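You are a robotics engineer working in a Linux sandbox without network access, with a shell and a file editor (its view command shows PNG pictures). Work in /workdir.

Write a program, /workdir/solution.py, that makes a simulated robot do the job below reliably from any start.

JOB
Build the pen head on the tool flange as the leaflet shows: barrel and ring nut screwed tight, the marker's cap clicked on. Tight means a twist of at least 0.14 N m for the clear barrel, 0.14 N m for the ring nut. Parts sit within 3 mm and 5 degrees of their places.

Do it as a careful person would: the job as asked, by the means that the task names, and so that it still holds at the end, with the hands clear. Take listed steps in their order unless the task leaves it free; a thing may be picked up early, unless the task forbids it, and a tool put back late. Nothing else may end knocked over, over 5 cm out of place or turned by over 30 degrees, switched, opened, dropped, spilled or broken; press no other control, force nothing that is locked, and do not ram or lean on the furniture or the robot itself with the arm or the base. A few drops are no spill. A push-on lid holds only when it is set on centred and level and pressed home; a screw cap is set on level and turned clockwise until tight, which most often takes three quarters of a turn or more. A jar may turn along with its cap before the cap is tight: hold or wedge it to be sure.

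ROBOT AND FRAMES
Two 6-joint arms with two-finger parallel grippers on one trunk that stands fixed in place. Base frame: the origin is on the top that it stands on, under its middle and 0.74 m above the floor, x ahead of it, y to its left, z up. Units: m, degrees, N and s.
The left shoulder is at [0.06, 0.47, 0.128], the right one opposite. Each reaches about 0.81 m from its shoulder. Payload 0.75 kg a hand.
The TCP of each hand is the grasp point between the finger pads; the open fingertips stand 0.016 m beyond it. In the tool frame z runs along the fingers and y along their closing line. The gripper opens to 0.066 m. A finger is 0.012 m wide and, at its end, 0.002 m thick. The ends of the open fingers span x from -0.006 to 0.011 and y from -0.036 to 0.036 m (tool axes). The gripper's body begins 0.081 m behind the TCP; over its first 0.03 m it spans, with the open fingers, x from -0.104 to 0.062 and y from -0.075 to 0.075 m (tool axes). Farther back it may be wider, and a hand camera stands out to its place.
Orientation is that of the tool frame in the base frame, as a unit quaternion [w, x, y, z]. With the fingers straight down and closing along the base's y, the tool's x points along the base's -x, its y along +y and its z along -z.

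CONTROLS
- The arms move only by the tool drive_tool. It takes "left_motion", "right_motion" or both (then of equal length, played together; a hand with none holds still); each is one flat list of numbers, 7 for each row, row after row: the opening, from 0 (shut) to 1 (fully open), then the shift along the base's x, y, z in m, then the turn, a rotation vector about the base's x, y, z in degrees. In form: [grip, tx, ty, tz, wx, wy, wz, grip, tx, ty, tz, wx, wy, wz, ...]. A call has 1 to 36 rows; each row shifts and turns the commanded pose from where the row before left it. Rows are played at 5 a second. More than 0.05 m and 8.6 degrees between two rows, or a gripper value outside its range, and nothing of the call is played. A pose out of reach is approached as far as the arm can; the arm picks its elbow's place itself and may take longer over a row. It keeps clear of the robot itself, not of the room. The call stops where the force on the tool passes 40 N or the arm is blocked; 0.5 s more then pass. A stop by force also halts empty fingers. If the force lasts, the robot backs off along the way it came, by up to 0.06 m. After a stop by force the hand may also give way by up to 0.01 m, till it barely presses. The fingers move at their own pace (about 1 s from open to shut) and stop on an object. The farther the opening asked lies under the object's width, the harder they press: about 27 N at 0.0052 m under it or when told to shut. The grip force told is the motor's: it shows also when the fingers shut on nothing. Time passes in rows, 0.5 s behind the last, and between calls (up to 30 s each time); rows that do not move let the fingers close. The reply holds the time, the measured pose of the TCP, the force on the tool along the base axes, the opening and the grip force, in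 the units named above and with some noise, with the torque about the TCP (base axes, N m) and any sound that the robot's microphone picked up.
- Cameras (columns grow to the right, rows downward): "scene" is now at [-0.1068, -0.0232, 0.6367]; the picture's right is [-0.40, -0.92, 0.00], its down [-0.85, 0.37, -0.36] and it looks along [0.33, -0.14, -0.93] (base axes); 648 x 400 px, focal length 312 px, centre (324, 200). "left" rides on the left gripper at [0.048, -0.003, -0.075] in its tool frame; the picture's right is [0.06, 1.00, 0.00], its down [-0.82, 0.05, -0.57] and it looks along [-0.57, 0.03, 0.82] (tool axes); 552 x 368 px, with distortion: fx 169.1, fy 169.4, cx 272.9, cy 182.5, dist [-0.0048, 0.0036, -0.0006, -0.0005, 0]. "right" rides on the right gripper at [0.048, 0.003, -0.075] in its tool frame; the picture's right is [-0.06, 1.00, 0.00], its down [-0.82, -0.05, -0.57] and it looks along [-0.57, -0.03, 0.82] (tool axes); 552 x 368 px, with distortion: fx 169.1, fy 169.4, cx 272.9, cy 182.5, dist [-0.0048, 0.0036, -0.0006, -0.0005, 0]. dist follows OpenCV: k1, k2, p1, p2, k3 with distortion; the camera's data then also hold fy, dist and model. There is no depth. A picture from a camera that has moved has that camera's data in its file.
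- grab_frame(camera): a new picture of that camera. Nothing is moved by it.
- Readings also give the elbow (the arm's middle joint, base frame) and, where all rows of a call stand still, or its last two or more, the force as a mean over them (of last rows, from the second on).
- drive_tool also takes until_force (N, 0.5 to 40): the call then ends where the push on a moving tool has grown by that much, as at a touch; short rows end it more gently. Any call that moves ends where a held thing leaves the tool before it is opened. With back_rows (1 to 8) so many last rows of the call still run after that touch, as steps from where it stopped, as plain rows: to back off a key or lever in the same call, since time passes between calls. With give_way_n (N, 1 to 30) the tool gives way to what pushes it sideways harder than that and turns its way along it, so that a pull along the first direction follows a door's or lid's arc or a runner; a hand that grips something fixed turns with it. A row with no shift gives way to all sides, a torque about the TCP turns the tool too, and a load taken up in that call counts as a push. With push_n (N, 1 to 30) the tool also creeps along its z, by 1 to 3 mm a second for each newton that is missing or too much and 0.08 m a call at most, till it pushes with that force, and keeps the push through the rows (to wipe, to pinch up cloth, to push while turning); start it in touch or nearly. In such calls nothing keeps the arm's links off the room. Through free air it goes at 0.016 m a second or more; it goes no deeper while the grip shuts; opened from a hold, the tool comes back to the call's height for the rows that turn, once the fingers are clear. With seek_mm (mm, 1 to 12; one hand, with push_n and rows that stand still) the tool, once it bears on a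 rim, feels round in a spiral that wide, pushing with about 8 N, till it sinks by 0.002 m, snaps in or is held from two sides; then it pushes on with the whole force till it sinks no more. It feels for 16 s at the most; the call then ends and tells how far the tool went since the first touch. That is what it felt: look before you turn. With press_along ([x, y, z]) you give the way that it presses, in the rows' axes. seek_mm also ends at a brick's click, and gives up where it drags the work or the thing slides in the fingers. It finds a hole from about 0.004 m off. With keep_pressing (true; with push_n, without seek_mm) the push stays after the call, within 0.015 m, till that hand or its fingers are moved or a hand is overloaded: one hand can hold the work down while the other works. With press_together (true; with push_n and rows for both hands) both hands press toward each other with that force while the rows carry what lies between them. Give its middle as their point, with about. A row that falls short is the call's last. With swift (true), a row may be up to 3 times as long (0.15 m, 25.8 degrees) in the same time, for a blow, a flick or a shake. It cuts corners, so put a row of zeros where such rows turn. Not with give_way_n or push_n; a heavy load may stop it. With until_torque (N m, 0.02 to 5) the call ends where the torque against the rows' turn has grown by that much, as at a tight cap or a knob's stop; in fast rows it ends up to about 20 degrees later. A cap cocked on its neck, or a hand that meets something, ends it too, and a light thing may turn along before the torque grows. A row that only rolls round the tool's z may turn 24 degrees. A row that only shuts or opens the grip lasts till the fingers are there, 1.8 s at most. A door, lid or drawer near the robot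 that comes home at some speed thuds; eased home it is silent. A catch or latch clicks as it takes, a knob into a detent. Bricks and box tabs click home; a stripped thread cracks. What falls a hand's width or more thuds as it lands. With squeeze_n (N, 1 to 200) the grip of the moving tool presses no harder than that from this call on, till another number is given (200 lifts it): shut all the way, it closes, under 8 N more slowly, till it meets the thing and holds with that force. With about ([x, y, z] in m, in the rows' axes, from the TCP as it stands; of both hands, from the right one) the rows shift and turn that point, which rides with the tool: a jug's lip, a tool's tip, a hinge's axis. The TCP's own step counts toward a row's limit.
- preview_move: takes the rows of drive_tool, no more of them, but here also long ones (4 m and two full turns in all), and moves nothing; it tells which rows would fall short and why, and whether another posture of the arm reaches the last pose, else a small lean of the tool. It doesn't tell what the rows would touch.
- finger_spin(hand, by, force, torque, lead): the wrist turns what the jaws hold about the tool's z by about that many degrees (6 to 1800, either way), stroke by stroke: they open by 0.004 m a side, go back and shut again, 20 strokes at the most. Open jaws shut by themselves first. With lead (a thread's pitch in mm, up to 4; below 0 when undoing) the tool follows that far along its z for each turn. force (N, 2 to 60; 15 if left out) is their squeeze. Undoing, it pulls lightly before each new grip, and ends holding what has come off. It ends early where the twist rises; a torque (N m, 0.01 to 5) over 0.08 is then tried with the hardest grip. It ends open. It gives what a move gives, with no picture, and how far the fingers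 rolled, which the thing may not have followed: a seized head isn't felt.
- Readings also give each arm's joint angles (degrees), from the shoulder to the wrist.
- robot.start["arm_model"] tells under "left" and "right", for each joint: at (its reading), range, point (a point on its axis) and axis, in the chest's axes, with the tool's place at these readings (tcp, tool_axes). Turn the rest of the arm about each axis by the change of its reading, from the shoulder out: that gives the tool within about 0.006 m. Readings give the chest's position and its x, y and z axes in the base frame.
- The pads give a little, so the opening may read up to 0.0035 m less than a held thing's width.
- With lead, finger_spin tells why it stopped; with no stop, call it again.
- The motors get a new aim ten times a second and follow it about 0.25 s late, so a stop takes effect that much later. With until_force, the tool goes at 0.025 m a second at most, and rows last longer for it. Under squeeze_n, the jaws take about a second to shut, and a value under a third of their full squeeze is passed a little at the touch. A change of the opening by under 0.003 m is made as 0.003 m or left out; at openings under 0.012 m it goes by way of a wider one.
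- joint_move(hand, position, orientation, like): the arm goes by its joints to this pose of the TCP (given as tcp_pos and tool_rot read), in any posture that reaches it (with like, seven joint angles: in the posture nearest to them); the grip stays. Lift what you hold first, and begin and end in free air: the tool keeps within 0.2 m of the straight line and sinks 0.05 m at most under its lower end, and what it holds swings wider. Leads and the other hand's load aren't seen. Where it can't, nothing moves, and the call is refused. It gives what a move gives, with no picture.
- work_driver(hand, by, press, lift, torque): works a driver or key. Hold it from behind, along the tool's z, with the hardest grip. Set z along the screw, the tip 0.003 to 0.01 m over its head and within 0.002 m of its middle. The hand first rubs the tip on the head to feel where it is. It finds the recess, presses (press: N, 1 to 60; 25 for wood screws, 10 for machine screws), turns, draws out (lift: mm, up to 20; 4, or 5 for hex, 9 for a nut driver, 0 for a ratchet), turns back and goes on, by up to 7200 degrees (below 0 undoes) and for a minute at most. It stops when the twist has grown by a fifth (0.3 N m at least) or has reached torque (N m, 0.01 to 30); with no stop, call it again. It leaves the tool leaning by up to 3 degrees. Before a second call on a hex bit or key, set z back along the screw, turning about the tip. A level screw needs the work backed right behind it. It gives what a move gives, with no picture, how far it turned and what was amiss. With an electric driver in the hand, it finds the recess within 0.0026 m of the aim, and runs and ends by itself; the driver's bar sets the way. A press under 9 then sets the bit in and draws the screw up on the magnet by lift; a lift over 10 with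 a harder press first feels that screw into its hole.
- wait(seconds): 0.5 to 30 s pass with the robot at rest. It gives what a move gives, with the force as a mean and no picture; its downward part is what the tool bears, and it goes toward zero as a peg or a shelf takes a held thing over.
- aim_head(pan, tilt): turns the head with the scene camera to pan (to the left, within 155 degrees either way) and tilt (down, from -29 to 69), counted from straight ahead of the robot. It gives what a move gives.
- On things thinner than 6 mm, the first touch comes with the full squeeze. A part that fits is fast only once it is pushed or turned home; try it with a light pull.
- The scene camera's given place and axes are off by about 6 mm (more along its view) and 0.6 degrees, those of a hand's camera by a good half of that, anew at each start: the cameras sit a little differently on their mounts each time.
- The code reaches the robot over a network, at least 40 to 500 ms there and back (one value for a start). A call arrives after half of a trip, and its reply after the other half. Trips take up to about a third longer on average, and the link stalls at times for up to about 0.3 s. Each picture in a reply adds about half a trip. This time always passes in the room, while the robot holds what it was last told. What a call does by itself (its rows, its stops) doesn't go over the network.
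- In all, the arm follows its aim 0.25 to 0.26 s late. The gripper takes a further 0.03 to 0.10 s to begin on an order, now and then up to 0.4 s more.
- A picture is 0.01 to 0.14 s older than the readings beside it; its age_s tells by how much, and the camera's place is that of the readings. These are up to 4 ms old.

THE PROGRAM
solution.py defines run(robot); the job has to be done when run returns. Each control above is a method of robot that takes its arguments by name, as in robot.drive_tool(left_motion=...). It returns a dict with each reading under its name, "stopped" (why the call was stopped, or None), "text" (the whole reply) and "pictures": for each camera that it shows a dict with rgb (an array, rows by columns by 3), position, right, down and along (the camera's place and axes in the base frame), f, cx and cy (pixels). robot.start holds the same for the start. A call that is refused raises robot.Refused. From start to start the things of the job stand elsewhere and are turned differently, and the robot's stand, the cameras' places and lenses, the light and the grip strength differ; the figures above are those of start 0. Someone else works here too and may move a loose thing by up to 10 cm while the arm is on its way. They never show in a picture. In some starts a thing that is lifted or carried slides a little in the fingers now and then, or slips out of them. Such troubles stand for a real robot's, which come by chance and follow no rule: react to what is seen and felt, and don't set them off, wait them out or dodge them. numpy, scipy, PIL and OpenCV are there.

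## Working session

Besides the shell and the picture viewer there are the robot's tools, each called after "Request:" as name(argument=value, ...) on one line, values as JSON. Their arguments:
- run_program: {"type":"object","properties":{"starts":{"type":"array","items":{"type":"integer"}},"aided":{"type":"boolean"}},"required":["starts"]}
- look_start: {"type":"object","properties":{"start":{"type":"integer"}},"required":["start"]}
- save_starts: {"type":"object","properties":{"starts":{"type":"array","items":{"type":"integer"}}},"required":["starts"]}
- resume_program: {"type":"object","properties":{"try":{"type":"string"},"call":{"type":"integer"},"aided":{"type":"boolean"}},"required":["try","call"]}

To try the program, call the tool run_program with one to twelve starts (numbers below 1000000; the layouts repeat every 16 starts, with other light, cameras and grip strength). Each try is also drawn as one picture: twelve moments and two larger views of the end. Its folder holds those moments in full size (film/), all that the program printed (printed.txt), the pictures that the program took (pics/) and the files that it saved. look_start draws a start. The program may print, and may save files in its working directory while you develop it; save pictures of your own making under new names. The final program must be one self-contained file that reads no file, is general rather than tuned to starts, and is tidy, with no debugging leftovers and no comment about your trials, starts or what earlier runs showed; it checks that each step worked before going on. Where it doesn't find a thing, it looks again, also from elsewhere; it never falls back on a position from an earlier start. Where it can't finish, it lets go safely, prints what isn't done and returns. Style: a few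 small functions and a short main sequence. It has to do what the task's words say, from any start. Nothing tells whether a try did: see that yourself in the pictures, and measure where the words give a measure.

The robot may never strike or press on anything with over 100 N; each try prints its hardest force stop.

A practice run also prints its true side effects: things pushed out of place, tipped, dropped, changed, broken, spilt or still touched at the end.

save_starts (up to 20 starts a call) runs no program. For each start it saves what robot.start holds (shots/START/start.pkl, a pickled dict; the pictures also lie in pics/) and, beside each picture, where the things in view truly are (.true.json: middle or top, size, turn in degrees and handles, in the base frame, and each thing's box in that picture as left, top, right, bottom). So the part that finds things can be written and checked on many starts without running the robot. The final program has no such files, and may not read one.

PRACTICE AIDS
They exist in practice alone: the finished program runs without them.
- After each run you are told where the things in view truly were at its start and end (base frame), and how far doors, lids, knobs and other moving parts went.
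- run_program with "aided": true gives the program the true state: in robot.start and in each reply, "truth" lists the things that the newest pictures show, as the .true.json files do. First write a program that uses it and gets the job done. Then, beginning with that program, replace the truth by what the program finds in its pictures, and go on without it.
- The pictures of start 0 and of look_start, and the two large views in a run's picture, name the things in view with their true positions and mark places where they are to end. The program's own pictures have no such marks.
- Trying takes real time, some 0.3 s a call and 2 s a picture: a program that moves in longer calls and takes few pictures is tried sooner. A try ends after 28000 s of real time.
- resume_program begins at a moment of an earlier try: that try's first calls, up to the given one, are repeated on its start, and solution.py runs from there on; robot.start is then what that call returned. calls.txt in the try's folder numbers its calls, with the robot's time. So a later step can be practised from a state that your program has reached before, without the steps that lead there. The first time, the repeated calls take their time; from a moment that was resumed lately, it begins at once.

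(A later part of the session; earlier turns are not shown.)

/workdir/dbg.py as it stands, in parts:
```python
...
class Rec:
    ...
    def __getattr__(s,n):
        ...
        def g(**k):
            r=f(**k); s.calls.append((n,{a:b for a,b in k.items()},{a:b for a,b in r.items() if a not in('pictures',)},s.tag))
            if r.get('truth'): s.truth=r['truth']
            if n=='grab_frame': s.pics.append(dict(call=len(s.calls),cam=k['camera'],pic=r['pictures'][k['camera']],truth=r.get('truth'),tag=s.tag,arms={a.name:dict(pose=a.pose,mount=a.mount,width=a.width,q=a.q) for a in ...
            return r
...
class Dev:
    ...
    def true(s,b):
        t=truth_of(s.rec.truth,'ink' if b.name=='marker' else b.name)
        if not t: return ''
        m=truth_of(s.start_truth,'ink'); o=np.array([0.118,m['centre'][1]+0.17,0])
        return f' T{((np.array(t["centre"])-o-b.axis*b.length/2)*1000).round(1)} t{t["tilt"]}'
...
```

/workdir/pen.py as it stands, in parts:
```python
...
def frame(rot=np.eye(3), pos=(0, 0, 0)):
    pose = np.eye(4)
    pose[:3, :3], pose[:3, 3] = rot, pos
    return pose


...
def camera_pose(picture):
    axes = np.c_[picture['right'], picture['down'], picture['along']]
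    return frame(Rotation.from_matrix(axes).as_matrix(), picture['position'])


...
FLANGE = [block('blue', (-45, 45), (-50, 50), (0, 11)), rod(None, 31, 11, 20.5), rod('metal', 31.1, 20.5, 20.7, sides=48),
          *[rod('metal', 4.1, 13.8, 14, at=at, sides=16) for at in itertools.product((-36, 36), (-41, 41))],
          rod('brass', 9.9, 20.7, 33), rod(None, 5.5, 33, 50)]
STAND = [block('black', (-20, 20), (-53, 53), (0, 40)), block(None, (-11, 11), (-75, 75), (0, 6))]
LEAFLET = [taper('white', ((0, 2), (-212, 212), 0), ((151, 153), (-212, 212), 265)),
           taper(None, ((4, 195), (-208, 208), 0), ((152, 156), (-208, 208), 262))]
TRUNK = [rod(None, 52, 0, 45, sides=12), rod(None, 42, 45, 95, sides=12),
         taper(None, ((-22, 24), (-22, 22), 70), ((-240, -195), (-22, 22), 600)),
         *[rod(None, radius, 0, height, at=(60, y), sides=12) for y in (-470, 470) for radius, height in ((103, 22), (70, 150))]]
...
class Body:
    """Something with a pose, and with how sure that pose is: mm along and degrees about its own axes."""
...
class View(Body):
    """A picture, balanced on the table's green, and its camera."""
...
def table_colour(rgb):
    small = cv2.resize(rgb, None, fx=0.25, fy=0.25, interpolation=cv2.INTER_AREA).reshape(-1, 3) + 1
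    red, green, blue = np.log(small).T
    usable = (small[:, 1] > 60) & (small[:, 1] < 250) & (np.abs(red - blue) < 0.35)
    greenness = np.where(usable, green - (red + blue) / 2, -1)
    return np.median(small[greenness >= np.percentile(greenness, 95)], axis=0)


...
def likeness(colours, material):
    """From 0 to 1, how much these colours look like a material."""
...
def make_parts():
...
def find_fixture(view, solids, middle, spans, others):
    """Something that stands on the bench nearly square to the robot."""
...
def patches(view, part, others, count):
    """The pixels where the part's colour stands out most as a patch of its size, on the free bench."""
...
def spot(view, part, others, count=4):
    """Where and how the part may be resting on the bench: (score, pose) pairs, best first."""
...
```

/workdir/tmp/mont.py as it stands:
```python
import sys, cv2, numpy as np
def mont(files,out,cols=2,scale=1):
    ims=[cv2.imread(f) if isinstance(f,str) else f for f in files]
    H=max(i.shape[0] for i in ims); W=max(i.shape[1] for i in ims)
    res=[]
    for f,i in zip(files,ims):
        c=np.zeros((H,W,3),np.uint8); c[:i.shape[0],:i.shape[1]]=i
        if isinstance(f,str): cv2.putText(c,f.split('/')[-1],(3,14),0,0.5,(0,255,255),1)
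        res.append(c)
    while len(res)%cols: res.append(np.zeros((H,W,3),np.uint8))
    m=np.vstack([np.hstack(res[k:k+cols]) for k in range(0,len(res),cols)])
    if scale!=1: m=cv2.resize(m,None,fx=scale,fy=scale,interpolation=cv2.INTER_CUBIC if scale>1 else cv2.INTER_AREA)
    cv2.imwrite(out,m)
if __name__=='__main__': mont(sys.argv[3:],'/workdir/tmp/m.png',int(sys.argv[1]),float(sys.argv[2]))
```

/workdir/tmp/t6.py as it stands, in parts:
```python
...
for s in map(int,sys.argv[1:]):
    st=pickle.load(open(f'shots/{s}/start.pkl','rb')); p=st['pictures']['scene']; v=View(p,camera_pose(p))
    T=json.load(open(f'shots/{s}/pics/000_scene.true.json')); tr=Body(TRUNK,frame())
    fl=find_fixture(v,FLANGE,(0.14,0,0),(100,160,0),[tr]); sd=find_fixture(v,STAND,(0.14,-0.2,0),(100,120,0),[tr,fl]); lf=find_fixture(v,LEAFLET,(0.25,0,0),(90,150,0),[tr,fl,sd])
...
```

View /workdir/tmp/m.png

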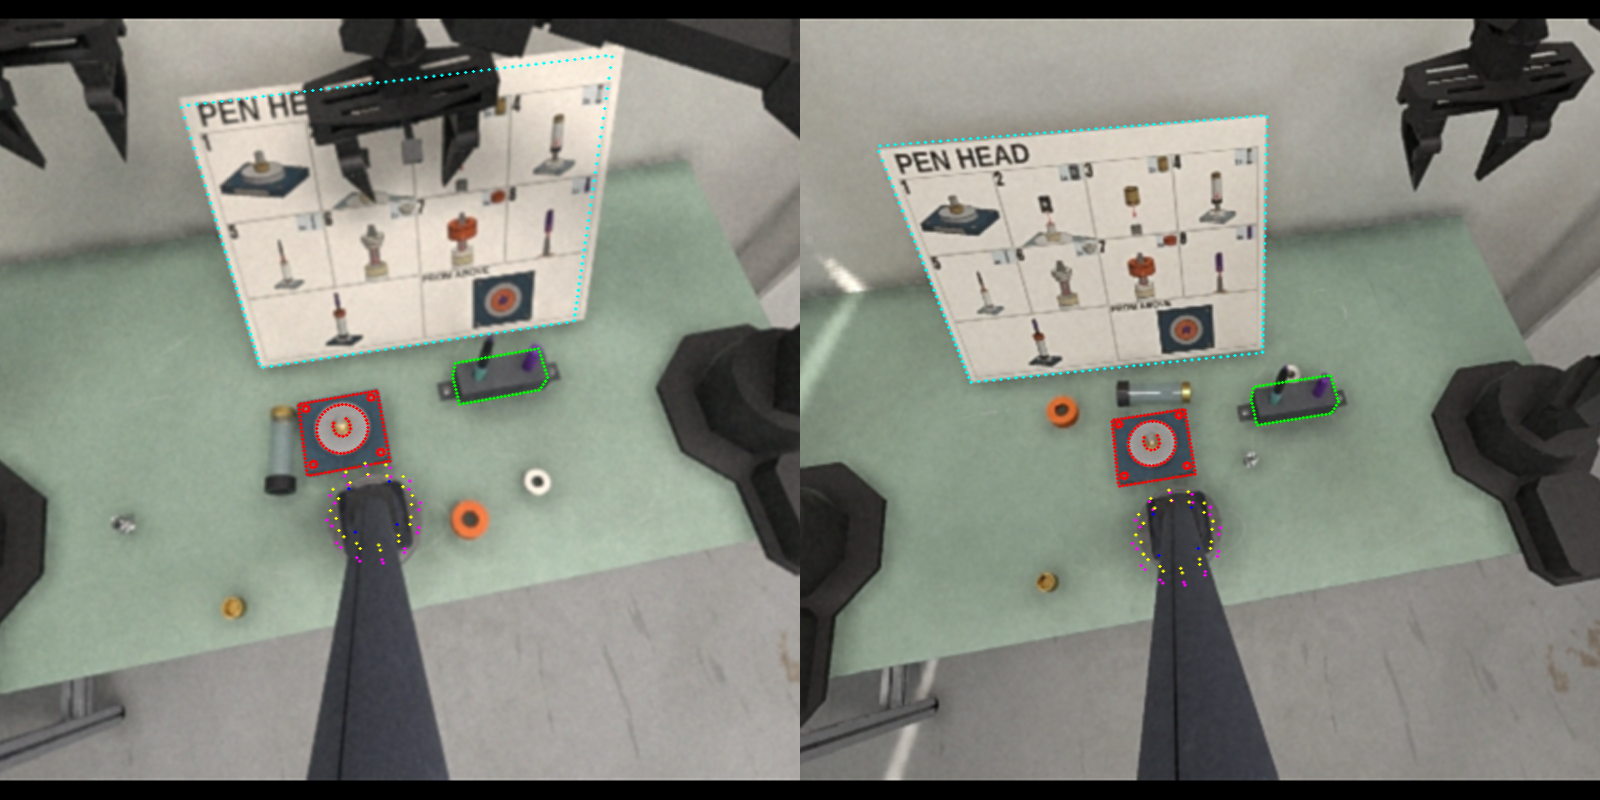

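```bash
cd /workdir && cat > tmp/t7.py <<'EOF'
import sys; sys.path.insert(0,'/workdir')
from dbg import *
import json
s=6
st=pickle.load(open(f'shots/{s}/start.pkl','rb')); p=st['pictures']['scene']; v=View(p,camera_pose(p))
T=json.load(open(f'shots/{s}/pics/000_scene.true.json')); tr=Body(TRUNK,frame())
fl=find_fixture(v,FLANGE,(0.14,0,0),(100,160,0),[tr]); sd=find_fixture(v,STAND,(0.14,-0.2,0),(100,120,0),[tr,fl]); lf=find_fixture(v,LEAFLET,(0.25,0,0),(90,150,0),[tr,fl,sd])
P={p.name:p for p in make_parts()}
print(patches(v,P['bush'],[tr,fl,sd,lf],10)); print(v.image[243,390:403], likeness(v.image[243,390:403],'white'), table_colour(p['rgb'].astype(np.float32)))
print([(round(a,2),b[:3,3]) for a,b in spot(v,P['bush'],[tr,fl,sd,lf],10)])
EOF
python3 tmp/t7.py
```

```text
[[512.01 290.98]
 [275.14 332.39]
 [425.61  98.72]
 [349.74 316.29]
 [419.56 149.9 ]
 [396.48 242.84]
 [424.99 112.37]
 [421.84 132.35]
 [231.57 347.9 ]
 [245.27 338.41]]
[[229.13 222.65 208.44]
 [250.1  240.41 226.52]
 [232.44 225.13 212.  ]
 [170.16 167.58 156.14]
 [104.65 105.57  96.26]
 [ 76.9   79.34  71.32]
 [ 68.83  72.25  63.64]
 [ 61.85  64.56  56.14]
 [ 83.68  82.98  74.63]
 [161.89 154.59 144.39]
 [238.05 226.13 213.24]
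 [257.68 246.64 233.4 ]
 [239.58 234.04 221.15]] [1. 1. 1. 1. 0. 0. 0. 0. 0. 1. 1. 1. 1.] [114.12 133.88 121.12]
[(np.float64(1.38), array([ 0. , -0.2,  0. ])), (np.float64(0.73), array([ 0.23, -0.31,  0.01])), (np.float64(0.66), array([ 0.34, -0.36,  0.01])), (np.float64(0.64), array([ 0.28, -0.33,  0.01])), (np.float64(0.55), array([ 0.38, -0.38,  0.01])), (np.float64(0.22), array([-0.12, -0.41,  0.01])), (np.float64(0.17), array([-0.15,  0.09,  0.01])), (np.float64(0.11), array([-0.11,  0.15,  0.01])), (np.float64(0.1), array([-0.11, -0.06,  0.01])), (np.float64(0.04), array([-0.13,  0.19,  0.01]))]
```

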